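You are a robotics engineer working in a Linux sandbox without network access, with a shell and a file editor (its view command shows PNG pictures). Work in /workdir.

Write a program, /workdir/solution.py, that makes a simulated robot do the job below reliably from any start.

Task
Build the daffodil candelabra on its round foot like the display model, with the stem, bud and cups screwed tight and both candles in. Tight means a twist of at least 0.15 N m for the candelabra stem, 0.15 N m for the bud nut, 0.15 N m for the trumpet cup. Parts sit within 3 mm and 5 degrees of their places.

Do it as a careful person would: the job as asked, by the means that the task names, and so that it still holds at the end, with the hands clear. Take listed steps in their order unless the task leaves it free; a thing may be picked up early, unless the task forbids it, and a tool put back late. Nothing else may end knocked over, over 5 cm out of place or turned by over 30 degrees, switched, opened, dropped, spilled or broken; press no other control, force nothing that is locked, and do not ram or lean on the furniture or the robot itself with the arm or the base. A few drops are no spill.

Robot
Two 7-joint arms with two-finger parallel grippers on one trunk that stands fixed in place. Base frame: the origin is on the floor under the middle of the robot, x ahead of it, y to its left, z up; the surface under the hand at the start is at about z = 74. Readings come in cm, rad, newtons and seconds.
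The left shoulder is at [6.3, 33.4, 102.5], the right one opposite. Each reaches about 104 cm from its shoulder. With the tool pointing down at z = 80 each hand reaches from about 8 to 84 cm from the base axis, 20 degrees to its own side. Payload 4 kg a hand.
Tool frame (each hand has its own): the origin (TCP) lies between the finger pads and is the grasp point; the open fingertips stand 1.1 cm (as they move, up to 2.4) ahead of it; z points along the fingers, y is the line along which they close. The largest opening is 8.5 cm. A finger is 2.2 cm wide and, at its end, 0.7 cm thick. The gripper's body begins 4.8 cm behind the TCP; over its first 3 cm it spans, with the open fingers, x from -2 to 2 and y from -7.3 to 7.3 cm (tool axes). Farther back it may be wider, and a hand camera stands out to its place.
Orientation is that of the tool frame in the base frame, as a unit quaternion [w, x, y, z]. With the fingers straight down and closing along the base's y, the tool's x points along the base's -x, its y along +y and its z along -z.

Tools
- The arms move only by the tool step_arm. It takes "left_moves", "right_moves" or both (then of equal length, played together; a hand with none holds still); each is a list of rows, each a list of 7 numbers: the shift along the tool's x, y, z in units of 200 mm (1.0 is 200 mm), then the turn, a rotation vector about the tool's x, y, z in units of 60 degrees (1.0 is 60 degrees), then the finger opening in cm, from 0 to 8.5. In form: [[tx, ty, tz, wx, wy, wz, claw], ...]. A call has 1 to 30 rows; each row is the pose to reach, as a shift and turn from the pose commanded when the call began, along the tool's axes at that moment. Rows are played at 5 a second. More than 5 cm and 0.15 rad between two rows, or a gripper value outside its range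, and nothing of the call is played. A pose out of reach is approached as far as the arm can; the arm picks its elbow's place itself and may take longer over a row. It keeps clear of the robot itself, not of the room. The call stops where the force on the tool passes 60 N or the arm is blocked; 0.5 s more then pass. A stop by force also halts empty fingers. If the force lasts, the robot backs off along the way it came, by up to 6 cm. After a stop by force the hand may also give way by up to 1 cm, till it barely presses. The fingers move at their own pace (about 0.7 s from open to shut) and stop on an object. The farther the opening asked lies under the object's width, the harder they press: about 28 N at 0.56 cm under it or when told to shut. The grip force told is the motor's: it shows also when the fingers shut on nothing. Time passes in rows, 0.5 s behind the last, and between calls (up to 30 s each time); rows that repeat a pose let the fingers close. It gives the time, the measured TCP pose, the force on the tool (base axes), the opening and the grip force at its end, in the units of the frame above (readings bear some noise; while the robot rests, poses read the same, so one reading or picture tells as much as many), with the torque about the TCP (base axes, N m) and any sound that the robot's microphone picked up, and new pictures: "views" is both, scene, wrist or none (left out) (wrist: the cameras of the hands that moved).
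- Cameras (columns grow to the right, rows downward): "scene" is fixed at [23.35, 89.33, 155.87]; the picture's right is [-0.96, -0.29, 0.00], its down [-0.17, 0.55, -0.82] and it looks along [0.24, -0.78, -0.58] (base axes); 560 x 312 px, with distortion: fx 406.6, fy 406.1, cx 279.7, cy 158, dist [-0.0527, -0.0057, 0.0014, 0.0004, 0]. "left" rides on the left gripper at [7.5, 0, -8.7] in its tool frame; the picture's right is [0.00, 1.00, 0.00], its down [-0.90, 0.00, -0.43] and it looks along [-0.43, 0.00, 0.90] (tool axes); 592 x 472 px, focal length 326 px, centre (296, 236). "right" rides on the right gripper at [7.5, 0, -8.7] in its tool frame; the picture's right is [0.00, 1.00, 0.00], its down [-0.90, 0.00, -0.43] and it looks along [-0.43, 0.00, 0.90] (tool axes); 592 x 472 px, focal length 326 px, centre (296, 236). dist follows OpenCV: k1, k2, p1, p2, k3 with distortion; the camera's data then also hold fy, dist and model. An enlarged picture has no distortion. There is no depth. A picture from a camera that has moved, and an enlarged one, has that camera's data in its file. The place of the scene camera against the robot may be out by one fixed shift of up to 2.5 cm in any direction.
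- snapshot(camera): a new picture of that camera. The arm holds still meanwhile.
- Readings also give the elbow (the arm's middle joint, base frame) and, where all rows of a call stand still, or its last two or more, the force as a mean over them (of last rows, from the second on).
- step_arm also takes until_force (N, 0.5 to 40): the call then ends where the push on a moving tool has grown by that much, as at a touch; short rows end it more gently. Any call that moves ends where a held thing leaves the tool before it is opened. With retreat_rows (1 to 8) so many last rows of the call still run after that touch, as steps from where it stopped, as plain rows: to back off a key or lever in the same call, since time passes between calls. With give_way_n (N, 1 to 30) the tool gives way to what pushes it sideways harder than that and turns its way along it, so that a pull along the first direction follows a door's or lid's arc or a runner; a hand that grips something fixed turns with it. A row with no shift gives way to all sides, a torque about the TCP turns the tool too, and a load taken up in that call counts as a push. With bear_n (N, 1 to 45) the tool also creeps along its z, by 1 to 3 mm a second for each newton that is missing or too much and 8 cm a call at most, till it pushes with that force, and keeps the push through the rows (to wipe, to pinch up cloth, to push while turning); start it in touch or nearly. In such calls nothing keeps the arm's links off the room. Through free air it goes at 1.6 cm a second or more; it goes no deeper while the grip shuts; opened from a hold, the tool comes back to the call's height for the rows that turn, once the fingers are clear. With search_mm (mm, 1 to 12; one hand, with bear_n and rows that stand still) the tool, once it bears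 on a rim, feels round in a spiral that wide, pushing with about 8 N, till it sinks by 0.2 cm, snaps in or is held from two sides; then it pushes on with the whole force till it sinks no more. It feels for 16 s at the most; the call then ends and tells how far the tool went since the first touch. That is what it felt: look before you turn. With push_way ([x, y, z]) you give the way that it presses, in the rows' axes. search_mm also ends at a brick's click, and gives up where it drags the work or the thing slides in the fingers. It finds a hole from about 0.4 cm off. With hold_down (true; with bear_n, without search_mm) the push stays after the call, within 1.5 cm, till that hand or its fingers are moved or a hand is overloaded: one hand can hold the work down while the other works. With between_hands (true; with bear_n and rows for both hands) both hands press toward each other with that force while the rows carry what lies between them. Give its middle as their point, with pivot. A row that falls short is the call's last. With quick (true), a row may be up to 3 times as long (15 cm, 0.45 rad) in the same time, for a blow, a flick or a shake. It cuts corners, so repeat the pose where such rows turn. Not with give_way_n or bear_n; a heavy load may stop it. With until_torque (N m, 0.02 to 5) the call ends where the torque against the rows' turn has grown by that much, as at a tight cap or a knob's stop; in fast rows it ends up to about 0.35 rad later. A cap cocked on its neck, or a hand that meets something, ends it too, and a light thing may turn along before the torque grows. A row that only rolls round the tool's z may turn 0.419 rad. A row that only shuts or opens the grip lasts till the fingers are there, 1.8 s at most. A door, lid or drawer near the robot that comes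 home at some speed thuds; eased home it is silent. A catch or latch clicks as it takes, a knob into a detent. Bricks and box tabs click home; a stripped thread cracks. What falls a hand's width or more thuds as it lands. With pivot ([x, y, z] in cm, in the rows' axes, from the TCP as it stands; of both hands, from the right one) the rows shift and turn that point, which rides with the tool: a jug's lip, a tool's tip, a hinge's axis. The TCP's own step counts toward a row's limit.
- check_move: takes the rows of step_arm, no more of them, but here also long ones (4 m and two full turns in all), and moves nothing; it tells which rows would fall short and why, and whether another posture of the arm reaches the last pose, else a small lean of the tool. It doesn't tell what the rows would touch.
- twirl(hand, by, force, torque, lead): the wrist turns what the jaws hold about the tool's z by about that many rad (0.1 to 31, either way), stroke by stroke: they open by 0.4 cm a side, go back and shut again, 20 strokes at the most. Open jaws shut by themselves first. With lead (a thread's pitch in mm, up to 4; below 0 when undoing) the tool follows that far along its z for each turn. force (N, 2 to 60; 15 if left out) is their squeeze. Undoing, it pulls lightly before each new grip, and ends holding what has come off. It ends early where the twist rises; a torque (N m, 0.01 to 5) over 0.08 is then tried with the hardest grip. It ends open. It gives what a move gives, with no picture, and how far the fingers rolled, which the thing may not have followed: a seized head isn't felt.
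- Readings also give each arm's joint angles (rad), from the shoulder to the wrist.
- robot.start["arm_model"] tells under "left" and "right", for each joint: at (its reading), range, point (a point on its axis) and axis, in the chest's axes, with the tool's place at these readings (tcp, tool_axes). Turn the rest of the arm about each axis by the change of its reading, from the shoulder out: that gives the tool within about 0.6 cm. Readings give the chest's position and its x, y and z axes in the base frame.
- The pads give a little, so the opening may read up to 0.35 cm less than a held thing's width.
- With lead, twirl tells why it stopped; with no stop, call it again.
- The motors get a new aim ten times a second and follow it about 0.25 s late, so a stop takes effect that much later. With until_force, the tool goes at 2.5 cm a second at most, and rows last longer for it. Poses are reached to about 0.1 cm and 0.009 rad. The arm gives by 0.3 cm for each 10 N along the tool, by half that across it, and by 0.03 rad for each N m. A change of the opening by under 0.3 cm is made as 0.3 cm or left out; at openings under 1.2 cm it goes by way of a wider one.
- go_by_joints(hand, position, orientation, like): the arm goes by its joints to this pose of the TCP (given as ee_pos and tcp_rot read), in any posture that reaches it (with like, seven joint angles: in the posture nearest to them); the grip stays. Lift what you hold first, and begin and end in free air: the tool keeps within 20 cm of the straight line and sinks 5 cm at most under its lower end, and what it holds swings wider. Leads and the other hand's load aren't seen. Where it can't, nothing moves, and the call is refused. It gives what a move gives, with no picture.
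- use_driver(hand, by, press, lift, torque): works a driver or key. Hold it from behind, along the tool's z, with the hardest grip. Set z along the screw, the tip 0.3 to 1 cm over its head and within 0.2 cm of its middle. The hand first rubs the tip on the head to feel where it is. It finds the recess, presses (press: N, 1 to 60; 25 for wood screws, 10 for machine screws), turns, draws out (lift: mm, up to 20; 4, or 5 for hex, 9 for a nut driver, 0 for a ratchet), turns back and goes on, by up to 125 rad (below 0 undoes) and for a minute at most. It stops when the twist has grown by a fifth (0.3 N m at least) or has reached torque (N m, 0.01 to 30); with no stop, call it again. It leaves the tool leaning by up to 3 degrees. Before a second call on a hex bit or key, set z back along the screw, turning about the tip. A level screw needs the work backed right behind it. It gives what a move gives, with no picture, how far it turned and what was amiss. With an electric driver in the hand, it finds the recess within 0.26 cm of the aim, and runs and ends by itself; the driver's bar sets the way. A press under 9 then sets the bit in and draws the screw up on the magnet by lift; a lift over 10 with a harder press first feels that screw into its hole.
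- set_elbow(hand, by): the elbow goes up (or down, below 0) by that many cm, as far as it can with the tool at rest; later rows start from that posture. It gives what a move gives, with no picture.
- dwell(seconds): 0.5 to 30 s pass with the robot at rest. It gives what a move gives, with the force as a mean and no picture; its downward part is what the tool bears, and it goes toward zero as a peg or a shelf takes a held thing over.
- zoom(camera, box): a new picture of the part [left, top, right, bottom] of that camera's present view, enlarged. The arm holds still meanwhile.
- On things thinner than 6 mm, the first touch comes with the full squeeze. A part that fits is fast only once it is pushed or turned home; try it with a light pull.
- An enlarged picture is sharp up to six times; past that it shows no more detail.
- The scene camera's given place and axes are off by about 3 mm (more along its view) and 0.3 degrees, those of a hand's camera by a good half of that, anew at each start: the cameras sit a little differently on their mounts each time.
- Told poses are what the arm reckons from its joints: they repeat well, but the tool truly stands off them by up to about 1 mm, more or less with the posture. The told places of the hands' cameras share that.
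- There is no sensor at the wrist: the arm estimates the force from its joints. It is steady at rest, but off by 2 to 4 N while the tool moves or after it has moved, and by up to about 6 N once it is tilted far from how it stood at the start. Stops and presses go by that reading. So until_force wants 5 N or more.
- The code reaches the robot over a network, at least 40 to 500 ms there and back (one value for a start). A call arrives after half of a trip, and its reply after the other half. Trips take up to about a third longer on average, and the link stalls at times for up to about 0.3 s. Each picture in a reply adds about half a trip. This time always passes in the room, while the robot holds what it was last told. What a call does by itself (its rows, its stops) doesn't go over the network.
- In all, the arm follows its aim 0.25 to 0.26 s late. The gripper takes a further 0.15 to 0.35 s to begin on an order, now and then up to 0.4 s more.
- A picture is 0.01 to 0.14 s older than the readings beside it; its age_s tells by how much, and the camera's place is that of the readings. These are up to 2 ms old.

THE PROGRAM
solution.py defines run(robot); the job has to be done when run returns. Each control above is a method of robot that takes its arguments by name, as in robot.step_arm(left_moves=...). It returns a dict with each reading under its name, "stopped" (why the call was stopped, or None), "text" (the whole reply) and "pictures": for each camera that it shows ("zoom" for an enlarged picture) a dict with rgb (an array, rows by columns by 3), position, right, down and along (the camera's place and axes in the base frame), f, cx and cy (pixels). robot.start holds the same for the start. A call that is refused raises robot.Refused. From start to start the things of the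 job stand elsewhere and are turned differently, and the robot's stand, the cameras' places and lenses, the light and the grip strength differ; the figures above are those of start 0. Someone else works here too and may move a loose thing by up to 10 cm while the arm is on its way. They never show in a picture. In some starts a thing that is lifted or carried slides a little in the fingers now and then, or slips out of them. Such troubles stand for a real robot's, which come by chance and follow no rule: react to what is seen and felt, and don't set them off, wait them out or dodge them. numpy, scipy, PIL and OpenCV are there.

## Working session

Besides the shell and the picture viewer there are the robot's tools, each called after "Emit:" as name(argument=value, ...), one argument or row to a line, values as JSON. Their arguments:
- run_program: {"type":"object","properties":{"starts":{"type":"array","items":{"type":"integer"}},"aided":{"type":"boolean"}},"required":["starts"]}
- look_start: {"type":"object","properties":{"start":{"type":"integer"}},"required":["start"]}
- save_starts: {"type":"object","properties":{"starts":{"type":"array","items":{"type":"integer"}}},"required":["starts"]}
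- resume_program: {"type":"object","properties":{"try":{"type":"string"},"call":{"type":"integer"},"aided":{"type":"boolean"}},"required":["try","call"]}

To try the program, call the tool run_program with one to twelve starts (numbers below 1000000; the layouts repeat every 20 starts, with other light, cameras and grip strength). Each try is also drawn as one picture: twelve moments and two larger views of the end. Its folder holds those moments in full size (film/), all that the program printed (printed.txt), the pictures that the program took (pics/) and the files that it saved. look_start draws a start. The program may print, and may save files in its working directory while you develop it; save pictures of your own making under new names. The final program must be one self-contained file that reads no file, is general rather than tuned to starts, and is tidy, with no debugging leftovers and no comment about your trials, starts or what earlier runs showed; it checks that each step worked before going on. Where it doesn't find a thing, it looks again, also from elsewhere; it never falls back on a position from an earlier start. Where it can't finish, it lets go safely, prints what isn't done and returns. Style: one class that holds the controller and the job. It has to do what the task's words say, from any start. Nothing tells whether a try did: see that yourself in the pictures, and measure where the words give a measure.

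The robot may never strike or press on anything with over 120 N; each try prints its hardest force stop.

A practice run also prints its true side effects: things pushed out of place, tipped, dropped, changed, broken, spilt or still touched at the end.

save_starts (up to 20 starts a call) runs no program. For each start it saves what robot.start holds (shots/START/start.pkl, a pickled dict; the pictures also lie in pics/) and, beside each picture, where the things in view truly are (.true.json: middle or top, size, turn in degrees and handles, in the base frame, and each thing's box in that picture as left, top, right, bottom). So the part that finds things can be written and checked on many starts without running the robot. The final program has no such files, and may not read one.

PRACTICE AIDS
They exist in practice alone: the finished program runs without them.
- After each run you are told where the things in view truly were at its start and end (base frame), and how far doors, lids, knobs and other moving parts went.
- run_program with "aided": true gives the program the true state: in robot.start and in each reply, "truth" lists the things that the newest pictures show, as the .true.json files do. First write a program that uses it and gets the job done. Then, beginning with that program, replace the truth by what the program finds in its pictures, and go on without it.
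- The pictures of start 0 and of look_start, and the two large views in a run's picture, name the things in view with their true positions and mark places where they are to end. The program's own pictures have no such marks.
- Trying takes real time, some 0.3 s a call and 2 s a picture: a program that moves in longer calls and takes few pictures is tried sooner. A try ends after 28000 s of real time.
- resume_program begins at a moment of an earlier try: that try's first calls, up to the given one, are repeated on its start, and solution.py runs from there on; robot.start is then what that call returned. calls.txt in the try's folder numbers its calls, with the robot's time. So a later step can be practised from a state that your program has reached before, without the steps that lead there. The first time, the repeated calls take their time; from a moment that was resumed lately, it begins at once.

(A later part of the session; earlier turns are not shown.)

```bash
cd /workdir && cat src/30_vision.py
```

```text
# ---------------------------------------------------------------- matching shapes to pictures

def view_of(rgb, f, centre, frame, cover=(), tint=(0.08, -0.12)):
    """A picture with its camera, made ready for matching. cover: meshes with poses that hide things in it."""
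    lab = cv2.cvtColor(rgb.astype(np.float32) / 255, cv2.COLOR_RGB2Lab) * np.float32([1, 1.4, 1.4])
    lab = cv2.GaussianBlur(lab, (0, 0), 1.0)
    grain = np.median(np.linalg.norm(lab[:, 2:] - lab[:, :-2], axis=2))
    logs = np.log(cv2.GaussianBlur(rgb.astype(np.float32), (0, 0), 0.8) + 6)
    return SimpleNamespace(rgb=rgb, lab=lab, grain=grain + 0.4, chroma=logs[..., ::2] - logs[..., 1:2],
                           tint=np.array(tint), f=f, centre=np.array(centre) - 0.5, frame=frame, cover=list(cover))


def project(view, points):
    local = (points - view.frame[:3, 3]) @ view.frame[:3, :3]
    return view.centre + view.f * local[..., :2] / np.maximum(local[..., 2:], 1.0)


def in_picture(view, pixels, margin=3):
    return np.all((pixels > margin) & (pixels < np.array(view.rgb.shape[1::-1]) - 1 - margin), axis=-1)


def hidden(view, points, mesh, frame):
    """Which of the points a mesh hides from the camera."""
    eye = place(inverse(frame), view.frame[:3, 3])
    height = np.sum((eye - mesh.faces.mean(1)) * mesh.normals, 1)
    front = height > 0
    corners, pixels = project(view, place(frame, mesh.faces[front])), project(view, points)
    low, high = corners.min(1), corners.max(1)
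    point, face = np.nonzero((pixels[:, None, 0] >= low[:, 0]) & (pixels[:, None, 0] <= high[:, 0])
                             & (pixels[:, None, 1] >= low[:, 1]) & (pixels[:, None, 1] <= high[:, 1]))
    spokes = corners[face] - pixels[point, None]
    onward = np.roll(spokes, -1, 1)
    inside = np.all(spokes[..., 0] * onward[..., 1] - spokes[..., 1] * onward[..., 0] <= 1e-6, axis=1)
    rays = eye - place(inverse(frame), points[point])
    reach = height[front][face] / np.maximum(np.sum(rays * mesh.normals[front][face], 1), 1e-9)
    before = (1 - reach) * np.linalg.norm(rays, axis=1) > 0.15
    return np.isin(np.arange(len(points)), point[inside & before])


def outline(view, mesh, frame, count=None):
    """Points on the edges that a shape shows to a camera, and the edges' normals in the picture."""
    eye = place(inverse(frame), view.frame[:3, 3])
    facing = np.einsum("ijk,ik->ij", mesh.sides, eye - mesh.edges.mean(1)) > 0
    edges = place(frame, mesh.edges[(facing[:, 0] != facing[:, 1]) | (mesh.sharp & facing[:, 0])])
    runs = np.diff(project(view, edges), axis=1)[:, 0]
    lengths = np.minimum(np.linalg.norm(runs, axis=1), 1500)
    ends = np.cumsum(lengths)
    spacing = ends[-1] / count if count else 5.0
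    marks = np.arange(spacing / 2, ends[-1], spacing)
    edge = np.searchsorted(ends, marks)
    shares = ((ends[edge] - marks) / lengths[edge])[:, None]
    points = edges[edge, 0] * shares + edges[edge, 1] * (1 - shares)
    seen = ~hidden(view, points, mesh, frame)
    return points[seen], unit(runs[edge[seen], ::-1] * (1, -1))


def uncovered(view, points, cover):
    seen = in_picture(view, project(view, points))
    rays = unit(points - view.frame[:3, 3])
    for mesh, frame in [*cover, *view.cover]:
        toward = place(frame, mesh.centre) - view.frame[:3, 3]
        doubtful = seen & (toward @ toward - (rays @ toward) ** 2 < mesh.radius ** 2)
        if doubtful.any():
            seen[doubtful] = ~hidden(view, points[doubtful], mesh, frame)
    return seen


def edge_strength(view, slope):
    return (slope ** 2 / (slope ** 2 + (2.5 * view.grain) ** 2)) ** 1.5


def edges_across(view, pixels, normals, reach):
    """Where and how strongly the picture has edges along each normal."""
    steps = np.arange(-reach - 2, reach + 3, dtype=float)
    along = normals[:, ::-1] * (1, -1)
    strips = 0
    for aside in (-2, 0, 2):
        spots = ((pixels + aside * along)[:, None] + steps[:, None] * normals[:, None]).astype(np.float32)
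        strips = strips + cv2.remap(view.lab, spots, None, cv2.INTER_LINEAR, borderMode=cv2.BORDER_REPLICATE) / 3
    slope = np.linalg.norm(strips[:, 2:] - strips[:, :-2], axis=2)
    left, mid, right = slope[:, :-2], slope[:, 1:-1], slope[:, 2:]
    offsets = steps[2:-2] + np.clip((right - left) / np.maximum(2 * (2 * mid - left - right), 1e-6), -0.5, 0.5)
    return offsets, np.where((mid >= left) & (mid > right), edge_strength(view, mid), 0)


def fit(views, mesh, frame, spread, pivot=(0, 0, 0), cover=(), near=None, reach=0.3, axes=None):
    """Move a shape till its edges lie on those in the pictures. Gives its pose and the share of edges found.

    spread is how far the pose may be out: shifts of the pivot along, and turns about, the axes.
    With near, only edges that near to the pivot count."""
    axes = np.eye(3) if axes is None else axes
    origin, change, first = place(frame, pivot), np.zeros(6), frame
    firmness = np.diag(1 / np.maximum(spread, 1e-5) ** 2)
    scales = [view.f / np.linalg.norm(origin - view.frame[:3, 3]) for view in views]
    support = 0.0
    for width in (reach, reach / 2, reach / 4, 0.0):
        span = int(max(width * max(scales), 4))
        found = []
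        for view in views:
            if not in_picture(view, project(view, place(frame, mesh.centre)), -view.f * mesh.radius / 15):
                continue
            points, normals = outline(view, mesh, frame)
            seen = uncovered(view, points, cover)
            if near:
                seen &= np.linalg.norm(points - place(frame, pivot), axis=1) < near
            points, normals = points[seen], normals[seen]
            if len(points) < 8:
                continue
            pixels = project(view, points)
            motions = [np.broadcast_to(axis, points.shape) for axis in axes.T]
            motions += [np.cross(axis, points - place(frame, pivot)) for axis in axes.T]
            slopes = np.stack([np.sum((project(view, points + 1e-3 * motion) - pixels) * normals, 1) * 1e3
                               for motion in motions], 1)
            found.append((slopes, *edges_across(view, pixels, normals, span)))
        if not found:
            return frame, 0.0
        slopes, offsets, strength = (np.vstack(items) for items in zip(*found))
        step = np.zeros(6)
        for blur in np.geomspace(max(span / 2.5, 1.2), max(span / 6, 1.0), 8):
            misses = offsets - (slopes @ step)[:, None]
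            votes = strength * np.exp(-0.5 * (misses / blur) ** 2)
            weights = votes / (votes.sum(1, keepdims=True) + 0.25) / (12 * blur ** 2)
            step += np.linalg.solve((slopes.T * weights.sum(1)) @ slopes + firmness,
                                    slopes.T @ np.sum(weights * misses, 1) - firmness @ (change + step))
        change += step
        rotation = turn(axes @ change[3:]) @ first[:3, :3]
        frame = pose(origin + axes @ change[:3] - rotation @ pivot, rotation)
        tolerance = max(1.2, 0.03 * max(scales))
        support = np.mean(np.max(strength * np.exp(-0.5 * (misses / tolerance) ** 2), axis=1))
    return frame, float(support)


# ---------------------------------------------------------------- searching for shapes

def clues(view, colour, blur, cover):
    """Four maps: edges (two, by their doubled angle), where the colour is, and what is in sight."""
    across, down = (cv2.Sobel(view.lab, -1, dx, 1 - dx, ksize=1) for dx in (1, 0))
    field = np.sum((across + 1j * down) ** 2, axis=2)
    slope, way = np.sqrt(np.abs(field)), np.exp(0.5j * np.angle(field))
    grid, step = np.dstack(np.indices(slope.shape, np.float32)[::-1]), np.dstack([way.real, way.imag])
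    ridge = np.all([slope >= cv2.remap(slope, grid + sign * step, None, cv2.INTER_LINEAR) for sign in (1, -1)], 0)
    field = way ** 2 * ridge * edge_strength(view, slope)
    edges = cv2.GaussianBlur(np.dstack([field.real, field.imag]), (0, 0), blur) * blur * 2.5
    edges /= np.maximum(np.linalg.norm(edges, axis=2, keepdims=True), 1)
    coloured = np.all((view.chroma > view.tint + colour[0]) & (view.chroma < view.tint + colour[1]), axis=2)
    sight = np.ones(slope.shape, np.uint8)
    for mesh, frame in [*cover, *view.cover]:
        for face in project(view, place(frame, mesh.faces)):
            cv2.fillConvexPoly(sight, face.astype(np.int32), 0)
    return (np.dstack([edges, coloured, sight]) * sight[..., None]).astype(np.float32)


def read_off(view, maps, points, shifts):
    """The maps' values at the points, for each shift of them."""
    axes = view.frame[:3, :3]
    x, y, z = (np.add.outer(np.float32(shifts @ axis), np.float32((points - view.frame[:3, 3]) @ axis))
               for axis in axes.T)
    scale = np.float32(view.f) / np.maximum(z, 1)
    column, row = np.float32(view.centre)
    return cv2.remap(maps, x * scale + column, y * scale + row, cv2.INTER_NEAREST)


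def rests_of(shape, step):
    """For each way to rest: the height of the middle over the ground, and the axes at each yaw."""
    rests = []
    for tilt, lift in shape.rests:
        axes = turn([np.radians(tilt), 0, 0])
        period = shape.period if tilt % 180 == 0 else 2 * np.pi
        yaws = np.linspace(-period / 2, period / 2, int(period * shape.size / (1.6 * step)) + 1, endpoint=False)
        rests.append((lift - np.min((shape.cloud - shape.middle) @ axes[2]), [turn(yaw * UP) @ axes for yaw in yaws]))
    return rests


def all_attitudes(shape, step):
    """Axes for every way in which a shape can be turned."""
    spacing = max(2.2 * step / shape.size, 0.2)
    count = int(4 * np.pi / spacing ** 2)
    rolls = np.linspace(0, shape.period, int(shape.period / spacing) + 1, endpoint=False)
    return [turn(2.4 * k * UP) @ turn([np.arccos(1 - (2 * k + 1) / count), 0, 0]) @ turn(roll * UP)
            for k in range(count) for roll in rolls]


def grid_of(low, high, step):
    ticks = [np.arange(a, b + 1e-6, step) for a, b in zip(low, high)]
    return np.stack(np.meshgrid(*ticks), -1).reshape(-1, 3)


def search(views, shape, spots, rests, step, cover=()):
    """Try a shape at each of the spots in each way to rest. Gives scores with poses, the best first."""
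    body = shape.cloud[np.linspace(0, len(shape.cloud) - 1, 25).astype(int)] - shape.middle
    distances = [np.percentile(np.linalg.norm(spots - view.frame[:3, 3], axis=1), 20) for view in views]
    maps = [clues(view, shape.colour, max(0.5 * step * view.f / distance, 1.2), cover)
            for view, distance in zip(views, distances)]
    tiles = np.floor((spots[:, :2] - spots[:, :2].min(0)) / (0.4 * min(distances))) @ (1000, 1)
    found = []
    for (height, turns), tile in product(rests, np.unique(tiles)):
        middles = spots[tiles == tile] + height * UP
        hints = np.array([read_off(view, picture, body @ turns[0].T, middles)[..., 2].mean(1)
                          for view, picture in zip(views, maps)])
        middles = middles[hints.max(0) > 0.1]
        if not len(middles):
            continue
        centre = middles.mean(0)
        for axes in turns:
            sums = np.zeros((len(middles), 4))
            for view, picture, hint in zip(views, maps, hints.max(1)):
                if hint > 0.03:
                    points, normals = outline(view, shape.mesh, pose(centre - axes @ shape.middle, axes), 70)
                    doubled = (normals @ (1, 1j)) ** 2
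                    values = read_off(view, picture, np.vstack([points - centre, body @ axes.T]), middles)
                    weights = np.zeros((len(points) + len(body), 4, 4), np.float32)
                    weights[:len(points), :2, 0] = np.c_[doubled.real, doubled.imag] / len(points)
                    weights[:len(points), 3, 1] = 1 / len(points)
                    weights[len(points):, 2:, 2:] = np.eye(2) / len(body)
                    sums += values.reshape(len(middles), -1) @ weights.reshape(-1, 4)
            edges, rim_seen, coloured, body_seen = sums.T
            scores = edges / (rim_seen + 0.2) + 0.3 * coloured / (body_seen + 0.2)
            for _ in range(2):
                best = np.argmax(scores)
                found.append((scores[best], pose(middles[best] - axes @ shape.middle, axes)))
                scores[np.linalg.norm(middles - middles[best], axis=1) < 2.5] = -1
    return sorted(found, key=lambda item: -item[0])


def distinct(found, shape, count):
    """The best of the poses that a search gave, without those that are much the same."""
    kept, length = [], min(shape.size, 8) if shape.period > 1.5 else 0
    for score, frame in found[:400]:
        marks = place(frame, shape.middle + [(0, 0, 0), (0, 0, 3), (length, 0, 0)])
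        if score > 0.6 * found[0][0] and all(np.linalg.norm(marks - other) > 0.9 for _, _, other in kept):
            kept.append((score, frame, marks))
    return [(score, frame) for score, frame, _ in kept[:count]]
```

```bash
cd /workdir && sed -n 1,300p src/60_job.py
```

```text
    def take_stock(self):
        """Find the furniture of the job and all its parts, large things first."""
        names = ["riser", "board 1", "board 2", "candle block", "foot", "arm", "stem", "collar",
                 "petals 1", "petals 2", "candle 1", "candle 2", "cup 1", "cup 2", "bud"]
        views = []
        for stations in (SURVEY, SECOND_SURVEY):
            if any(name not in self.poses for name in names):
                views += self.survey(stations)
            for name in names:
                frame = None if name in self.poses else self.spot(views, name, *WORK_AREA)
                if frame is not None:
                    self.poses.update(dict.fromkeys((name, "model") if name == "riser" else (name,), frame))
        for name in ("foot", *STEPS):
            if name not in self.poses:
                self.poses[name] = pose((45, 0, TABLE))
                self.mislaid.add(name)
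        for slab, kind, yaw in product(("board 1", "board 2"), BOARDS, (0, np.pi)):
            if slab in self.poses and kind not in self.poses:
                frame = self.poses[slab] @ upright((0, 0, 0), yaw)
                parts = np.array([self.poses[name][:2, 3] for name in BOARDS[kind]])
                posts = place(frame, [(*post, 0) for post in BOARDS[kind].values()])[:, :2]
                if all(np.linalg.norm(parts - post, axis=1).min() < 2.5 for post in posts):
                    self.poses[kind] = frame
                    del self.poses[slab]
        self.table_area = cv2.convexHull(self.obstacles(["model"])[:-1, :2].astype(np.float32))

    def stud_point(self, views, name):
        """A part's seat, from the edges of its base near there."""
        step = STEPS[name]
        cover = [(shape_named(other).mesh, self.poses[other]) for other in {*self.built, name} - {step.base}
                 if not self.holder_of(other)]
        frame, _ = fit(views, shape_named(step.base).mesh, self.poses[step.base], [0.15] * 3 + [0.004] * 3,
                       step.at + step.tip / 2 * UP, cover, near=3.5)
        return place(frame, step.at)

    def measure_load(self, hand, *also):
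        """See how the part really sits in the fingers. Gives the view, which takes in the given points too."""
        load = self.load[hand]
        shape = shape_named(load.name)
        view = self.picture(hand, np.vstack([place(self.poses[load.name], shape.cloud[::5]),
                                             *[ball(point, 1.6) for point in also]]))
        bare, tool = copy(view), self.tool(hand)
        bare.cover = view.cover[:-1]
        slides = [(0, 0, 0)], list(product((-0.5, 0, 0.5), (0, 0.7), (-0.3, -0.15, 0, 0.15, 0.3)))
        for trials in slides:
            guesses = [tool @ pose((x, 0, z), turn([0, angle, 0])) @ load.frame for x, z, angle in trials]
            frame, support = max((fit([bare], shape.mesh, guess, [0.25, 0.04, 0.25, 0.02, 0.1, 0.05], load.point,
                                      reach=0.4, axes=tool[:3, :3]) for guess in guesses),
                                 key=lambda result: result[1])
            if support > GOOD_FIT + 0.08:
                break
        if support > GOOD_FIT - 0.1:
            load.frame = inverse(tool) @ frame
            self.poses[load.name] = frame
        return view

    # ------------------------------------------------------------ planning

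    def seat(self, name):
        """Where a part is to end. Leaves and petals line up with the arm, as on the model."""
        step = STEPS[name]
        yaw = bearing(self.poses["collar" if name == "arm" else step.base][:3, 0])
        return upright(place(self.poses[step.base], step.at),
                       {"collar": self.direction, "arm": yaw + ARM_LEAD}.get(name, yaw))

    def seats(self, name):
        """A part's seat, turned in all the ways that are as good."""
        period = np.pi / 9 if GRIPS[kind_of(name)][0].yaws is None else shape_named(name).period
        return [self.seat(name) @ upright((0, 0, 0), yaw) for yaw in np.arange(0, 2 * np.pi - 0.01, period)]

    def free_spots(self, name):
        """A few clear spots on the table, near a part, easy to reach and out of the candelabra's way."""
        points, middle = self.obstacles([name])[::2, :2], self.middle(name)
        size = np.linalg.norm(shape_named(name).cloud[:, :2], axis=1).max()
        rated = []
        for spot in grid_of((30, -44, TABLE), (62, 44, TABLE), 2.0):
            room = np.linalg.norm(points - spot[:2], axis=1).min() - size
            if name != "foot":
                room = min(room, np.linalg.norm(spot - self.poses["foot"][:3, 3]) - ARM_SPAN - 2 * size)
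            if room > 1.5 and cv2.pointPolygonTest(self.table_area, tuple(map(float, spot[:2])), True) > size + 1:
                rated.append((np.linalg.norm(spot - middle) / 8 + abs(spot[0] - 46) / 10 - min(room, 7), spot))
        spots = []
        for _, spot in sorted(rated, key=lambda item: item[0]):
            if all(np.linalg.norm(spot - other) > 7 for other in spots):
                spots.append(spot)
        return spots[:5]

    def resting_places(self, name, tilt):
        """Poses on the table for a part at a tilt; if it lies, then with its top toward the robot."""
        frame, cloud = self.poses[name], shape_named(name).cloud
        axes = turn(unit(swing(frame[:3, 2], UP)) * (tilt_of(frame) - tilt)) @ frame[:3, :3]
        yaws = np.radians([140, 180, 220]) - bearing(axes[:, 2]) if tilt else np.radians(np.arange(0, 360, 30))
        return [pose(spot - np.min(cloud @ axes[2]) * UP, turn(yaw * UP) @ axes)
                for spot, yaw in product(self.free_spots(name), yaws)]

    def grips(self, name):
        """Ways to grip a part from above: cost, the tool's pose in the part's frame, and the grip."""
        frame, options = self.poses[name], []
        leans = np.radians([0, 12, 24, 35, 45, 55, 65, 78, 90, 105, 120, 135, 150, 165])
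        for grip in GRIPS[kind_of(name)][:None if tilt_of(frame) > 0.6 else 1]:
            yaws = np.radians(grip.yaws) if grip.yaws else bearing(frame[2, :2]) + np.radians(np.arange(0, 360, 15))
            for yaw, skew, lean in product(yaws, np.radians(grip.skews), np.r_[leans, -leans[1:]]):
                axes = turn([0, grip.slope, 0]) @ turn((yaw + skew) * UP) @ FINGERS_DOWN @ turn([0, lean, 0])
                rise = frame[2, :3] @ axes
                if rise[2] > -0.45 or abs(rise[1]) > 0.45:
                    continue
                cost = grip.cost + 2 * abs(skew) + 3 * abs(lean) + 3 * (1 + rise[2]) + 3 * abs(rise[1])
                for extra, bite, aside in ((0, grip.bite, 0), (0.4, 0.6, 0.3), (0.8, 0.45, 0.45)):
                    offset = (aside * np.sign(rise[0]) * (abs(rise[0]) > 0.1), 0, bite - fingertip(grip.width))
                    options.append((cost + extra, pose(grip.point + axes @ offset, axes), grip))
        return sorted(options, key=lambda option: option[0])

    def plan_pick(self, name, seats):
        """How a hand can take a part so that it can bring it to one of the seats; None if neither can."""
        frame, points = self.poses[name], self.obstacles([name])
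        own, best = place(frame, shape_named(name).cloud), (np.inf, None)
        for cost, in_part, grip in self.grips(name):
            if cost >= best[0]:
                break
            tool = frame @ in_part
            if cost + min(self.effort(hand, tool) for hand in HANDS) >= best[0]:
                continue
            for play in (1.8, 1.0):
                boxes = hand_boxes(grip.width + play)
                gap = min(clearance(tool @ pose((0, 0, -back)), boxes, points) + 0.1 * back for back in (0, 2, 4.5))
                if gap > 0.5:
                    break
            gap = min(gap, clearance(tool, hand_boxes(grip.width), points))
            if gap < 0.12 or clearance(tool, boxes[BEHIND_FINGERS], own) < 0.3:
                continue
            for hand in HANDS:
                total = cost + self.effort(hand, tool) + 2 * max(0, 0.8 - gap)
                if total < best[0] and self.reaches(hand, tool, tool @ pose((0, 0, -4.5)), shifted(tool, 3.5 * UP)):
                    total += self.plan_put(hand, inverse(in_part), grip.width, seats, points, best[0] - total)[0]
                    if total < best[0]:
                        best = (total, SimpleNamespace(hand=hand, tool=tool, grip=grip, opening=grip.width + play,
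                                                       seats=seats, for_seat=False, cost=total))
        return best[1]

    def plan_put(self, hand, in_hand, width, seats, points, limit=np.inf):
        """The cost and the seat, of those given, that best suits a part which sits so in a hand."""
        boxes, best = hand_boxes(width + 1.2), (limit, None)
        tools = [seat @ inverse(in_hand) for seat in seats]
        costs = [max(self.effort(hand, tool), self.effort(hand, shifted(tool, 5.5 * UP))) for tool in tools]
        for k in np.argsort(costs):
            if costs[k] >= best[0]:
                break
            gap = min(clearance(tools[k] @ pose((0, 0, -back)), boxes, points) for back in (0, 4.5))
            cost = costs[k] + 0.7 * max(0, 2.0 - gap)
            if gap > 0.15 and cost < best[0] and self.reaches(hand, tools[k], shifted(tools[k], 5.5 * UP)):
                best = (cost, seats[k])
        return best if best[1] is not None else (np.inf, None)

    def imagine(self, poses):
        """A copy to plan with, in which things have other poses."""
        trial = copy(self)
        trial.poses, trial.built = {**self.poses, **poses}, list(self.built)
        return trial

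    def plan_fetch(self, name, turn_round=True):
        """How to take a part: for its seat if that can be, else to stand it on the table, else to lay it better.

        The bud and the cups go onto their short threads only from an upright stand."""
        plan = None
        if STEPS[name].base in self.built and (tilt_of(self.poses[name]) < UPRIGHT or name not in STOOD_UP):
            plan = self.plan_pick(name, self.seats(name))
        if plan:
            plan.for_seat = True
        elif kind_of(name) in ("bud", "cup", "collar", "petals"):
            plan = self.plan_pick(name, self.resting_places(name, 0))
        if plan is None and turn_round:
            lying = [rest for rest, _ in shape_named(name).rests if 60 < rest < 100]
            places = (frame for rest in lying for frame in self.resting_places(name, np.radians(rest))
                      if self.imagine({name: frame}).plan_fetch(name, turn_round=False))
            plan = self.plan_pick(name, list(islice(places, 4)))
        return plan

    def holds(self, hand):
        """Poses in which a hand can press both fingertips on the foot's slope, cheapest first."""
        boxes, points, options = hand_boxes(HOLD_OPENING), self.obstacles(["foot"]), []
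        for angle, lean in product(np.radians(np.arange(-10, 161, 10)) * SIDE[hand], np.radians([38, 44, 50, 56, 62])):
            outward = level(angle)
            axes = tool_pose((0, 0, 0), angle, lean * level(angle + np.pi / 2))[:3, :3]
            touch = self.poses["foot"][:3, 3] + 3.5 * outward + 0.9 * UP
            tool = pose(touch - axes @ (-1.1, 0, fingertip(HOLD_OPENING)), axes)
            ready = shifted(tool, 4 * outward + 4 * UP)
            cost = max(self.effort(hand, tool), self.effort(hand, ready)) + max(0, abs(angle) - 1.9)
            gap = clearance(tool, boxes[BEHIND_FINGERS], points) if cost < np.inf else 0
            for way in (shifted(tool, 0.8 * UP), shifted(tool, 2 * outward + 2.5 * UP), ready):
                if gap > 0.5:
                    gap = min(gap, clearance(way, boxes, points))
            if gap > 0.5:
                options.append((cost + 1.5 * max(0, 2 - gap), tool, ready))
        return sorted(options, key=lambda option: option[0])

    def plan_screwing(self, name):
        """The cost and the plan for one hand to turn a part while the other holds the foot down."""
        grip, best = GRIPS[kind_of(name)][0], (np.inf, None)
        point = place(self.poses[name], grip.point) + (fingertip(grip.width) - grip.bite) * UP
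        boxes, points = hand_boxes(grip.width + 1.6), self.obstacles([name])
        rolls = np.radians(np.arange(-140, 141, 10))
        for hand in HANDS:
            facing = bearing(point - self.chains[hand].points[1]) + np.pi
            tools = [tool_pose(point, facing - roll) for roll in rolls]
            free = [clearance(tool, boxes, points) > 0.3 for tool in tools]
            if not self.reaches(hand, tool_pose(point + 4.5 * UP, facing)):
                continue
            for cost, hold, ready in self.holds(OTHER[hand]):
                if cost + 0.8 >= best[0]:
                    break
                if not self.reaches(OTHER[hand], hold, ready):
                    continue
                holder = place(hold, hand_points(HOLD_OPENING))
                holder = holder[holder[:, 2] > point[2] - 5]
                holder, run = np.vstack([holder, holder + UP]), 0
                for last, tool in enumerate(tools):
                    run = run + 1 if free[last] and clearance(tool, boxes, holder) > 1.4 else 0
                    if run > 4:
                        first = last + 1 - min(run, 16)
                        sweep = rolls[last] - rolls[first]
                        total = cost + 2 / sweep + max(self.effort(hand, tools[k]) for k in (first, last))
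                        if total < best[0]:
                            best = (total, SimpleNamespace(hand=hand, start=tools[first], sweep=sweep,
                                                           hold=hold, ready=ready))
        return best

    def rehearse(self, foot, direction):
        """The job step by step in the mind: gives each part with how things stand just before it goes on."""
        trial = self.imagine({"foot": foot})
        trial.direction = direction
        for name in STEPS:
            yield name, trial
            trial = trial.imagine({name: trial.seat(name)})
            trial.built.append(name)

    def plan_direction(self, foot):
        """The direction of the arm that leaves most room to screw and shuts in no part, or None."""
        rated = []
        for direction in np.radians(np.arange(0, 180, 15)):
            cost = 0.0
            for name, trial in self.rehearse(foot, direction):
                if STEPS[name].turns and cost < np.inf:
                    cost += trial.imagine({name: trial.seat(name)}).plan_screwing(name)[0]
            if cost < np.inf:
                rated.append((cost, direction))
        for _, direction in sorted(rated):
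            if all(name in self.mislaid or trial.plan_fetch(name) for name, trial in self.rehearse(foot, direction)):
                return direction
        return min(rated)[1] if rated else None

    # ------------------------------------------------------------ handling parts

    def close_look(self, name, hand, yaw=None):
        """The stance from which to measure a loose thing."""
        return hand, self.middle(name), min(shape_named(name).size + 1.6, 9), yaw

    def stance_to_fetch(self, name):
        plan = self.plan_fetch(name)
        if plan is None:
            return self.close_look(name, HANDS[int(self.middle(name)[1] < 0)])
        return self.close_look(name, plan.hand, yaw_and_lean(plan.tool)[0])

    def pick(self, name, plan):
        hand, grip = plan.hand, plan.grip
        self.use(hand)
        self.travel(hand, plan.tool @ pose((0, 0, -4.5)), plan.opening)
        view = self.picture(hand, place(self.poses[name], shape_named(name).cloud[::5]) + ball(0, 0.8)[:, None])
        frame, support = self.best_fit([view], name, [self.poses[name]])
        moved = np.linalg.norm(place(frame, grip.point) - place(self.poses[name], grip.point))
        if support < GOOD_FIT - 0.12 or moved > 0.6:
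            self.shunned.append(plan.tool)
            raise RuntimeError("it is no longer where it was")
        self.feel_way(hand, plan.tool, 1.0, 10)
        if distance(self.tool(hand), plan.tool) < 0.5:
            self.set_claw(hand, 0)
        if abs(self.opening(hand) - grip.width) > 0.45:
            self.shunned.append(plan.tool)
            self.set_claw(hand, plan.opening)
            raise RuntimeError("the fingers missed it")
        in_hand = inverse(self.tool(hand)) @ self.poses[name]
        self.load[hand] = SimpleNamespace(name=name, width=grip.width, point=grip.point, plan=plan,
                                          frame=shifted(in_hand, place(in_hand, grip.point) * (0, -1, 0)))
        self.tight.discard(name)
        self.line(hand, shifted(self.tool(hand), 3.5 * UP), 0.8)

    def choose_seat(self, hand, seats):
        load = self.load[hand]
        seat = self.plan_put(hand, load.frame, load.width, seats, self.obstacles())[1]
        if seat is None:
            load.plan.for_seat = False
            load.plan.seats = self.resting_places(load.name, 0) + self.resting_places(load.name, np.pi / 2)
            raise RuntimeError("the hand can't bring it to its place")
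        return seat

    def release(self, hand, frame):
        load, self.load[hand] = self.load[hand], None
        self.poses[load.name] = frame
        self.set_claw(hand, load.width + 1.2)
        self.back_off(hand)
```

```bash
cd /workdir && sed -n 300,560p src/60_job.py; cat build.sh dev/sub.py dev/lg.sh
```

```text
        self.back_off(hand)

    def set_down(self, hand):
        """Put the load on the table in one of the poses planned for it."""
        load = self.load[hand]
        seat = self.choose_seat(hand, load.plan.seats)
        self.travel(hand, shifted(seat, 2.0 * UP) @ inverse(load.frame))
        self.measure_load(hand)
        self.settle(hand, shifted(seat, 0.9 * UP) @ inverse(load.frame))
        self.feel_way(hand, shifted(seat, -0.2 * UP) @ inverse(load.frame), 0.12, 6)
        self.release(hand, seat)

    def insert(self, hand):
        """Bring the load over its stud or cup, feel it in and let go."""
        load = self.load[hand]
        name, step = load.name, STEPS[load.name]
        views = self.find("foot", lambda: (hand, self.seat(name)[:3, 3] + step.tip / 2 * UP, 7, yaw_and_lean(
            self.choose_seat(hand, self.seats(name)) @ inverse(load.frame))[0]))
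        seat = self.choose_seat(hand, self.seats(name))

        def over_seat(height):
            return shifted(seat, height * UP) @ inverse(load.frame)

        def entered():
            return self.poses[name][2, 3] - seat[2, 3] < max(step.tip - 0.3, step.drop + 0.3)

        self.travel(hand, over_seat(step.tip + 3.2))
        views.append(self.measure_load(hand, seat[:3, 3] + step.tip * UP))
        if self.best_fit(views[-1:], "foot", [self.poses["foot"]], 0.2)[1] < GOOD_FIT - 0.2:
            self.shunned.append(self.tool(hand))
            raise RuntimeError("the candelabra is no longer where it was")
        seat = pose(self.stud_point(views, name), seat[:3, :3])
        self.line(hand, over_seat(step.tip + 0.4), 0.8)
        self.measure_load(hand)
        self.settle(hand, over_seat(step.tip + 0.35))
        self.feel_way(hand, over_seat(step.drop - 0.12), 0.12, 6)
        if not entered():
            self.step(hand, [[0] * 7] * 3, bear_n=8, search_mm=4, push_way=(-self.tool(hand)[2, :3]).tolist())
        if not entered():
            raise RuntimeError("it didn't go on")
        self.turned[name] = 0.0
        self.release(hand, shifted(seat, step.drop * UP))

    def near_seat(self, name):
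        step = STEPS[name]
        off = self.poses[name][:3, 3] - place(self.poses[step.base], step.at)
        return (step.base in self.built and name not in self.mislaid and not self.holder_of(name)
                and np.linalg.norm(off[:2]) < 0.6 and abs(off[2]) < step.tip + 0.5 and tilt_of(self.poses[name]) < 0.14)

    def bring(self, name):
        """Get a part that was just measured onto its seat, or at least into a pose from which that can be done."""
        if not self.holder_of(name):
            plan = self.plan_fetch(name)
            if plan is None:
                raise RuntimeError("there is no way to grip it")
            self.pick(name, plan)
        hand = self.holder_of(name)
        if self.load[hand].plan.for_seat:
            self.insert(hand)
        else:
            self.set_down(hand)

    def locate(self, name):
        if not self.holder_of(name):
            self.find(name, lambda: self.stance_to_fetch(name))

    def height_on_seat(self, name):
        """How high over its seat a part is seen to sit; None unless it sits straight and in line."""
        if not self.near_seat(name):
            return None
        shape, step = shape_named(name), STEPS[name]
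        views = self.find("foot", lambda: (self.active, place(self.seat(name), shape.middle), 7, None))
        phases = (0, 1 / 3, 2 / 3) if step.turns and shape.period else (0,)
        self.poses[name], support = self.best_fit(
            views, name, [self.poses[name] @ upright((0, 0, 0), phase * shape.period) for phase in phases])
        frame = self.poses[name]
        off = frame[:3, 3] - self.stud_point(views, name)
        lined_up = kind_of(name) in ("arm", "petals")
        skew = wrap(bearing(frame[:3, 0]) - bearing(self.seat(name)[:3, 0]), shape.period) if lined_up else 0
        if support < GOOD_FIT - 0.05 or np.linalg.norm(off[:2]) > 0.25 or max(tilt_of(frame), abs(skew)) > 0.07:
            self.shunned.append(self.tool(self.active))
            return None
        self.poses[name] = upright(self.seat(name)[:3, 3] + (off[2] > 0.2) * off[2] * UP, bearing(frame[:3, 0]))
        return off[2]

    # ------------------------------------------------------------ screwing

    def hold_foot(self, hand, plan):
        self.travel(hand, plan.ready, HOLD_OPENING)
        self.line(hand, shifted(plan.hold, 0.7 * UP), 1.5)
        self.step(hand, [[0] * 6 + [HOLD_OPENING]] * 8, bear_n=25, hold_down=True,
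                  push_way=(-self.tool(hand)[2, :3]).tolist())
        if distance(self.tool(hand), plan.hold) > 1.0 or self.state[hand + "_force"][2] < 12:
            self.shunned.append(plan.hold)
            raise RuntimeError("the other hand didn't get hold of the foot")

    def centre_on(self, name, plan):
        """Look at the part between the open fingers from both ends of the stroke. Gives the pose to turn it from."""
        hand, grip, views = plan.hand, GRIPS[kind_of(name)][0], []
        for angle in (plan.sweep, -plan.sweep):
            self.roll(hand, angle)
            views.append(self.picture(hand, ball(place(self.poses[name], grip.point), 3.2)))
        frame, support = fit(views, shape_named(name).mesh, self.poses[name], [0.2, 0.2, 0.15, 0.01, 0.01, 0.1],
                             grip.point, reach=0.4)
        shift = place(frame, grip.point) - place(self.poses[name], grip.point)
        return shifted(plan.start, shift * (support > GOOD_FIT - 0.1))

    def stroke(self, hand, width, angle, lead, gently):
        """Grip, turn, let go and turn back. Gives the angle turned and the twist that was held at its end."""
        start = self.tool(hand)
        self.set_claw(hand, 0)
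        if abs(self.opening(hand) - width) > 0.45:
            raise RuntimeError("it is not between the fingers")
        if not gently:
            self.roll(hand, angle, sink=lead * angle)
        elif self.roll(hand, angle, 0.06, lead * angle, until_torque=0.2):
            self.roll(hand, 0.08, 0.06)
        angle, twist = bearing((inverse(start) @ self.tool(hand))[:3, 0]), self.state[hand + "_torque"][2]
        self.set_claw(hand, width + 0.9)
        twist -= self.state[hand + "_torque"][2]
        self.roll(hand, -angle)
        return angle, twist

    def screw(self, name):
        """Run a part down its thread and tighten it. True if it was felt to be tight.

        It is tight at a firm twist, or where weak fingers keep slipping on it at a twist that will do.
        Less will do for the stem, since the bud's twist goes through the stem's thread too."""
        plan, step, width = self.plan_screwing(name)[1], STEPS[name], GRIPS[kind_of(name)][0].width
        if plan is None:
            raise RuntimeError("there is no room to turn it and hold the foot")
        hand, holder, thread = plan.hand, OTHER[plan.hand], 2 * np.pi * step.turns
        self.use(hand)
        self.travel(hand, shifted(plan.start, 4.5 * UP), width + 1.6)
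        self.feel_way(hand, plan.start, 1.0, 10)
        if distance(self.tool(hand), plan.start) > 0.6:
            raise RuntimeError("the fingers didn't get round it")
        self.hold_foot(holder, plan)
        start, lead, first = self.centre_on(name, plan), step.drop / thread, self.turned.get(name, thread)
        self.settle(hand, start)
        turned, twists, tight = first, [], False
        while not tight and turned < max(thread, first) + 5 * np.pi and len(twists) < 40:
            gently = turned > thread - 1.6
            angle = min(plan.sweep, 1.7 if gently else thread - 1.0 - turned)
            angle, twist = self.stroke(hand, width, angle, lead * (turned < thread), gently)
            self.turned[name] = turned = turned + angle
            twists.append(twist)
            slipping = turned > thread + 4 and np.median(twists[-3:]) >= (0.1 if name == "stem" else TIGHT)
            tight = gently and twist >= FIRM or slipping and len(twists) > 2
            centred = shifted(start, -lead * (min(turned, thread) - min(first, thread)) * UP)
            if not tight and distance(self.tool(hand), centred) > 0.12:
                self.line(hand, centred)
        self.poses[name] = pose(self.seat(name)[:3, 3], self.poses[name][:3, :3])
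        self.line(holder, shifted(self.tool(holder), 1.0 * UP), 1.0)
        self.line(holder, plan.ready, 1.5)
        self.park(holder)
        self.back_off(hand)
        return tight

    # ------------------------------------------------------------ the job

    def stand_up(self, name):
        """Stand a lying part up while the candelabra isn't yet in the way. True once it stands."""
        def stands():
            return tilt_of(self.poses[name]) < UPRIGHT and not self.holder_of(name) and name not in self.mislaid

        if not stands():
            self.locate(name)
        if not stands():
            self.bring(name)
        return stands()

    def make_room(self, name):
        """Choose the way the arm will point, or move the foot if it stands too cramped. True once it is chosen."""
        if not self.holder_of(name):
            self.find(name, lambda: self.close_look(name, HANDS[int(self.middle(name)[1] < 0)]))
            self.direction = self.plan_direction(self.poses[name])
            if self.direction is not None:
                return True
            spots = islice((spot for spot in self.free_spots(name) if self.plan_direction(pose(spot)) is not None), 1)
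            plan = self.plan_pick(name, [upright(spot, yaw) for spot, yaw in product(spots, np.arange(12) * np.pi / 6)])
            if plan is None:
                raise LookupError("there is no room to build")
            self.pick(name, plan)
        self.set_down(self.holder_of(name))
        return False

    def install(self, name):
        """Do what a part needs next. True once it is seen on its seat, and felt tight if it is screwed."""
        screwed, height = STEPS[name].turns > 0, self.height_on_seat(name)
        if height is not None and height < 0.2 and (name in self.tight or not screwed):
            self.built.append(name)
            return True
        if height is not None and screwed:
            if self.screw(name):
                self.tight.add(name)
        else:
            self.locate(name)
            if not (screwed and self.near_seat(name)):
                self.bring(name)
        return False

    def persist(self, work, name):
        """Work at a thing till that is done. After a mishap, draw back and go on from what is then seen."""
        trouble = "it doesn't sit right"
        for _ in range(ATTEMPTS):
            try:
                if work(name):
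                    return
            except RuntimeError as mishap:
                trouble = str(mishap)
                print(f"{name}: {trouble}")
                self.draw_back()
        raise LookupError(f"{name}: {trouble}")

    def draw_back(self):
        """Get both hands out of touch; a load stays held."""
        for hand in HANDS:
            with suppress(RuntimeError):
                if self.load[hand]:
                    self.line(hand, shifted(self.tool(hand), 3.5 * UP), 0.8)
                elif self.tool(hand)[2, 3] < TABLE + 29:
                    self.set_claw(hand, max(self.claw[hand], self.opening(hand) + 1.2))
                    self.back_off(hand)

    def let_go(self):
        """Set down what is still held and take the hands away."""
        for hand in HANDS:
            if self.load[hand]:
                load = self.load[hand]
                load.plan.seats = self.resting_places(load.name, 0) + self.resting_places(load.name, np.pi / 2)
                with suppress(RuntimeError):
                    self.set_down(hand)
            with suppress(RuntimeError):
                if self.load[hand]:
                    self.feel_way(hand, shifted(self.tool(hand), (TABLE - self.tool(hand)[2, 3]) * UP), 0.5, 8)
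                    self.release(hand, self.poses[self.load[hand].name])
                self.park(hand)

    def build(self):
        try:
            self.take_stock()
            for name in STOOD_UP:
                self.persist(self.stand_up, name)
            self.persist(self.make_room, "foot")
            for name in STEPS:
                self.persist(self.install, name)
            for name in ("candle 1", "candle 2"):
                self.built.remove(name)
                self.persist(self.install, name)
        except (RuntimeError, LookupError) as trouble:
            print(f"Stopped: {trouble}")
        self.let_go()
        missing = [name for name in STEPS if name not in self.built]
        print("Not done: " + ", ".join(missing) if missing else "The candelabra is built.")


def run(robot):
    CandelabraBuilder(robot).build()
cd /workdir; cat src/*.py > dev/final.py; if [ "$1" = final ]; then cp dev/final.py solution.py; else cat dev/final.py dev/logger.py $1 > solution.py; fi
def sub(f,a,b):
    f='/workdir/src/'+{'g':'10_geometry.py','p':'20_parts.py','v':'30_vision.py','c':'50_control.py','j':'60_job.py'}[f] if len(f)==1 else f
    s=open(f).read(); assert s.count(a)==1,(f,a,s.count(a)); open(f,'w').write(s.replace(a,b))
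# usage: lg.sh run [from] [to]  -- condensed log
grep -vE "travel |best_fit|  fit sup|plan_fetch|spot ->|find .* v[0-9]+$|measure_load [a-z]+ ?[12]? v|\(checkpoint|stud_point" runs/$1/log.txt | awk -v a=${2:-0} -v b=${3:-99999} '$1>=a && $1<=b' | sed -E "s/ cpu[0-9.]+$//; s/; the commanded pose is now the measured one//; s/, 'push_way': \[[^]]*\]//; s/  +/ /g" | cut -c1-${W:-210}
```

```bash
cd /workdir && cat dev/logger.py; cat dev/fake.py
```

```text
# ================================================================ development logging (not part of the final program)
import pickle, time, traceback, functools, base64, zlib
np.set_printoptions(precision=2, suppress=True, linewidth=200)
_L = SimpleNamespace(n=0, pics=0, truth=None, depth=0, tag="", f=None, t=0.0, save=True, resume=None, hook=None)
_NAMES = {'foot': 'candelabra foot', 'collar': 'leaf collar', 'stem': 'candelabra stem', 'arm': 'candelabra arm', 'bud': 'bud nut',
          'petals': 'petal ring', 'cup': 'trumpet cup', 'candle': 'lilac candle'}
_HC = {'foot': 2.35, 'collar': 2.1, 'stem': 5.4, 'arm': 0.85, 'bud': 2.1, 'petals': .4, 'cup': 1.9, 'candle': 5}
_B = CandelabraBuilder
def log(*a):
    if _L.f is None: _L.f = open("log.txt", "w")
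    print(f"{_L.t:6.1f} #{_L.n} " + " " * _L.depth + " ".join(str(x) for x in a), file=_L.f, flush=True)
def P(F):
    if F is None: return "None"
    return f"{F[:3,3]} y{np.degrees(bearing(F[:3,0])):.0f} t{np.degrees(tilt_of(F)):.1f}"
def T(F):
    y, l = yaw_and_lean(F); return f"{F[:3,3]} y{np.degrees(y):.0f} l{np.degrees(np.linalg.norm(l)):.0f}"
def err(name, F):
    k = kind_of(name)
    if not _L.truth or F is None or k not in _NAMES: return ""
    c = place(F, (0, 0, _HC[k])); ts = [t for t in _L.truth if t['name'] == _NAMES[k]]
    if not ts: return "(not in truth)"
    t = min(ts, key=lambda t: np.linalg.norm(c - t['centre']))
    return f"ERR{c - t['centre']} true {t['centre']} y{t['yaw']} t{t['tilt']}"
def wrap_method(name, before=None, after=None, indent=True):
    old = getattr(_B, name)
    @functools.wraps(old)
    def new(s, *a, **k):
        if before:
            m = before(s, *a, **k)
            if m is not None: log(name, m)
        _L.depth += indent; c = time.process_time()
        try: r = old(s, *a, **k)
        except BaseException as e:
            _L.depth -= indent; log(name, "RAISED", repr(e)[:200]); raise
        _L.depth -= indent
        if after:
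            m = after(s, r, *a, **k)
            if m is not None: log(name, "->", m, f"cpu{time.process_time() - c:.1f}")
        return r
    setattr(_B, name, new)
_call = _B.call
def call(s, control, **k):
    _L.n += 1
    if _L.hook: _L.hook(s, control, k)
    r = _call(s, control, **k)
    _L.t = r.get("t", _L.t)
    if r.get("truth") is not None and r.get("pictures"): _L.truth = r["truth"]
    if control == "check_move" and "fall short" in r["text"]: log("check_move", r["text"][:400])
    if control == "step_arm":
        o = {a: b for a, b in k.items() if "moves" not in a}; h = "left" if "left_moves" in k else "right"
        heard = [l for l in r["text"].split("\n") if "sound" in l.lower() or "heard" in l.lower()]
        if o or r["stopped"] or heard:
            log("step", h, o, T(s.tool(h)), "F", r[h + "_force"], "tz", r[h + "_torque"][2], "w", r[h + "_gripper_width"], r["stopped"] or "", heard or "",
                [l for l in r["text"].split("\n") if "search" in l or "felt" in l or "sank" in l] if "search_mm" in k else "")
    if control == "go_by_joints": log("go_by_joints", k["hand"], r["stopped"])
    return r
_B.call = call
_picture = _B.picture
def picture(s, hand, points=None):
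    v = _picture(s, hand, points); _L.pics += 1
    if _L.save:
        d = dict(rgb=cv2.imencode(".png", v.rgb)[1], f=v.f, centre=v.centre + .5, tool=s.tool(hand), frame=v.frame, opening=s.opening(hand), hand=hand,
                 truth=_L.truth, aim=None, t=_L.t, poses={a: b.copy() for a, b in s.poses.items()}, built=list(s.built), tint=v.tint,
                 load=s.load[hand] and (s.load[hand].name, s.load[hand].frame.copy()))
        pickle.dump(d, open(f"v{_L.pics:03d}_{_L.tag}.pkl", "wb"))
    return v
_B.picture = picture
def tag(t):
    def f(s, *a, **k):
        n = next((x for x in a if isinstance(x, str) and x not in HANDS), None) or next((l.name for l in s.load.values() if l), "")
        _L.tag = t + "_" + n.replace(" ", ""); return n + f" v{_L.pics + 1}"
    return f
def checkpoint(s, name):
    d = {k: v for k, v in vars(s).items() if k not in ("robot", "state", "take_stock", "persist")}
    d["lens"] = {h: dict(rgb=np.zeros((472, 592, 0)), **{k: s.robot.start["pictures"][h][k] for k in ("f", "cx", "cy")}) for h in HANDS}
    pickle.dump(d, open(f"ck{_L.n:04d}.pkl", "wb"))
    return tag("seat")(s, name) + f" (checkpoint {_L.n})"
def name_of(s, hand): return s.load[hand].name if s.load[hand] else ""
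wrap_method("take_stock", tag("survey"), lambda s, r: f"mislaid {s.mislaid} " + str([k for k in s.poses if "board" in k]))
wrap_method("calibrate", None, lambda s, r, h: f"{h} {s.mount[h][:3,3] - CAMERA[:3,3] if h in s.mount else None}")
wrap_method("spot", None, lambda s, r, v, n, *a: f"{n} {P(r)}")
wrap_method("best_fit", None, lambda s, r, v, n, g, *a: None if "survey" in _L.tag else f"{n} sup {r[1]:.2f} of {len(g)}")
wrap_method("match", None, lambda s, r, v, n: f"{n} {P(r)} {err(n, r)}")
wrap_method("find", tag("find"))
wrap_method("persist", lambda s, w, n: "=========== " + w.__name__ + " " + n)
wrap_method("height_on_seat", checkpoint, lambda s, r, n: f"{r} {P(s.poses[n])} {err(n, s.poses[n])}")
wrap_method("stud_point", None, lambda s, r, v, n: f"{r} vs seat {r - s.seat(n)[:3,3]}")
wrap_method("measure_load", tag("load"), lambda s, r, h, *a: f"{P(s.poses[name_of(s, h)])} inhand {place(s.load[h].frame, s.load[h].point)} {err(name_of(s, h), s.poses[name_of(s, h)])}")
wrap_method("plan_fetch", None, lambda s, r, n, **k: None if k else r and f"{n} {r.hand} {T(r.tool)} for_seat {r.for_seat} cost {r.cost:.1f}" or n + " None")
wrap_method("plan_direction", None, lambda s, r, f: f"{None if r is None else np.degrees(r)}")
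wrap_method("pick", tag("pick"), lambda s, r, n, p: f"w {s.opening(p.hand)} grip {s.state[p.hand + '_grasp_force']}")
wrap_method("set_down", tag("down"))
wrap_method("insert", tag("insert"))
wrap_method("release", lambda s, h, F: f"{P(s.poses[name_of(s, h)])} off {s.poses[name_of(s, h)][:3,3] - F[:3,3]}")
wrap_method("screw", tag("screw"), lambda s, r, n: f"{r} turned {np.degrees(s.turned.get(n, 0)):.0f}")
wrap_method("hold_foot", lambda s, h, p: f"{h} {T(p.hold)} | {p.hand} {T(p.start)} sweep {np.degrees(p.sweep):.0f}", lambda s, r, h, p: f"{s.tool(h)[:3,3] - p.hold[:3,3]}")
wrap_method("centre_on", None, lambda s, r, n, p: f"{r[:3,3] - p.start[:3,3]} {err(n, shifted(s.poses[n], r[:3,3] - p.start[:3,3]))}")
wrap_method("stroke", None, lambda s, r, *a: f"{np.degrees(r[0]):.0f} twist {r[1]:.2f} gentle {a[-1]}")
wrap_method("follow_leaves", None, lambda s, r, v: "collar " + P(s.poses["collar"])[-10:] + " arm " + P(s.poses["arm"])[-10:] + " true arm" + err("arm", s.poses["arm"])[-12:] + " collar" + err("collar", s.poses["collar"])[-12:])
wrap_method("travel", lambda s, h, g, *a: f"{h} {T(g)}", indent=False)
wrap_method("unwind", lambda s, h: h)
wrap_method("draw_back", lambda s: "")
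wrap_method("let_go", tag("end"))
_fit = fit
def fit(views, mesh, frame, *a, **k):
    r = _fit(views, mesh, frame, *a, **k)
    if k.get("near") or k.get("axes") is not None or "screw" in _L.tag: log("fit", f"sup {r[1]:.2f} moved {r[0][:3,3] - frame[:3,3]}")
    return r
def run(robot):
    try:
        if _L.resume:
            d = pickle.loads(zlib.decompress(base64.b64decode(_L.resume[1]))); _L.n = _L.resume[0]
            b = _B.__new__(_B); lens = d.pop("lens"); vars(b).update(d)
            class R:
                start = {**robot.start, "pictures": lens}
                def __getattr__(s, k): return getattr(robot, k)
            b.robot = R(); b.state = robot.start; b.call("dwell", seconds=0.5); b.take_stock = lambda: None
            inst = b.persist; done = set(b.built)
            def persist(w, n):
                if w.__name__ != "install": pass
                elif n in done: done.discard(n)
                else: inst(w, n)
            b.persist = persist
        else: b = _B(robot)
        b.build()
        log("END cpu", time.process_time())
    except Exception:
        log(traceback.format_exc()); print("CRASH", traceback.format_exc()[-400:])
"""kinematic stand-in for dry runs: vision always confirms the expected poses"""
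import sys,json,pickle,time,os,glob
exec(''.join(open(f).read() for f in sorted(glob.glob('/workdir/src/*.py'))))
real_fit=fit
def fit(views,mesh,frame,*a,**k): return frame,.8
exec(open('/workdir/dev/logger.py').read()); _L.save=False
B=CandelabraBuilder
def match(s,v,n): return s.poses[n]
B.match=match
class Fake:
    class Refused(Exception): pass
    def __init__(s,n):
        s.start=pickle.load(open(f'/workdir/shots/{n}/start.pkl','rb')); s.s=dict(s.start); s.pics=0; s.gap=9; s.bad=0
    def ret(s,stopped=None):
        s.s['stopped']=stopped; s.s['text']='every row is in reach'; return dict(s.s)
    def put(s,h,t):
        x,y,z,w=Rotation.from_matrix(t[:3,:3]).as_quat(); s.s[h+'_ee_pos']=list(t[:3,3].round(3)); s.s[h+'_tcp_rot']=[w,x,y,z]
        q=elbow_up_joints(s.b.chains[h],t); s.s[h+'_joint angles']=list(q.round(2)) if q is not None else [0]*6+[SIDE[h]*wrist_roll(s.b.chains[h],t)]
        if q is None: s.bad+=1; log('NO IK',h,T(t))
    def step_arm(s,left_moves=None,right_moves=None,**k):
        st=None
        for h,rows in(('left',left_moves),('right',right_moves)):
            if not rows: continue
            assert len(rows)<=30
            last=np.eye(4); t0=s.b.tool(h)
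            for r in rows:
                M=pose(np.array(r[:3])*20,turn(np.array(r[3:6])*np.pi/3)); D=inverse(last)@M; last=M; w=rotvec_of(D[:3,:3])
                assert np.linalg.norm(D[:3,3])<=5 and (np.linalg.norm(w)<=.15 or (np.linalg.norm(w[:2])<1e-6 and abs(w[2])<.419)),(D[:3,3],w)
            t=t0@M
            if 'bear_n' in k: t=shifted(t,-.7*UP); s.s[h+'_force']=[0,0,25]
            s.put(h,t); s.s[h+'_gripper_width']=r[6]
            if r[6]==0:
                c=[(np.linalg.norm(place(F,g.point)-t[:3,3]),g.width) for n,F in s.b.poses.items() for g in GRIPS.get(kind_of(n),[])]
                s.s[h+'_gripper_width']=s.b.load[h].width if s.b.load[h] else min(c)[1]
            s.s[h+'_torque']=[0,0,.3*(r[6]==0)]
            s.s['t']=round(s.s['t']+len(rows)/5+.7,1)
        return s.ret(st)
    def go_by_joints(s,hand,position,orientation,like):
        w,x,y,z=orientation; s.put(hand,pose(position,Rotation.from_quat([x,y,z,w]).as_matrix())); return s.ret()
    def pic(s,camera):
        p=dict(s.start['pictures'][camera]); s.pics+=1
        c=s.b.tool(camera)@CAMERA; p.update(position=c[:3,3],right=c[:3,0],down=c[:3,1],along=c[:3,2],rgb=p['rgb'][:8,:8])
        return dict(pictures={camera:p,'zoom':p},text='')
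    def snapshot(s,camera): return s.pic(camera)
    def zoom(s,camera,box): return s.pic(camera)
    def check_move(s,**k): return {'text':'every row is in reach'}
    def dwell(s,**k): return s.ret()
_route=B.route
def route(s,h,g):
    ps=_route(s,h,g); bx,pt=s.bulk(h,s.claw[h]),s.obstacles(hand=h); gs=[clearance(p,bx,pt) for p in ps]
    if min(gs)<min(gs[-1],clearance(s.tool(h),bx,pt),1.5)-.25: log('TIGHT ROUTE',np.round(gs,1))
    bad=[p for p in ps if elbow_up_joints(s.chains[h],p) is None]
    if bad: log('ROUTE NOIK',len(bad),T(bad[0]))
    return ps
B.route=route
def dry(n,edit=None):
    D=f'/tmp/fk{n}'; os.makedirs(D,exist_ok=True); os.chdir(D); os.system('rm -f *'); _L.f=None; _L.n=0; _L.depth=0
    f=Fake(n); b=B(f); f.b=b; t=time.time(); b.tint={h:(0,0) for h in HANDS}
    def ts():
        b.poses,b.table_area,b.mislaid=pickle.load(open(f'/workdir/dev/stock{n}.pkl','rb'))
        for k in('petals 1','petals 2'):
            F=b.poses[k]
            if F[2,3]<76.3 and 'petal board' in b.poses: b.poses[k]=upright(min([place(b.poses['petal board'],(*p,2.6)) for p in BOARDS['petal board'].values()],key=lambda p:np.linalg.norm(p-F[:3,3])),bearing(F[:3,0]))
        if tilt_of(b.poses['cup 1'])>2.5: b.poses['cup 1']=pose(np.r_[b.middle('cup 1')[:2],74])
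        if edit: edit(b)
    b.take_stock=ts
    b.build(); print(n,'sim',f.s['t'],'cpu',round(time.time()-t),'calls',_L.n,'pics',f.pics,'noik',f.bad,'dir',b.direction and round(np.degrees(b.direction)),flush=True)
    os.system("grep -E 'TIGHT|NOIK|NO IK|RAISED' log.txt | cut -c1-170 | head -8")
    return b
if __name__=='__main__':
    for n in map(int,sys.argv[1:]): dry(n)
```

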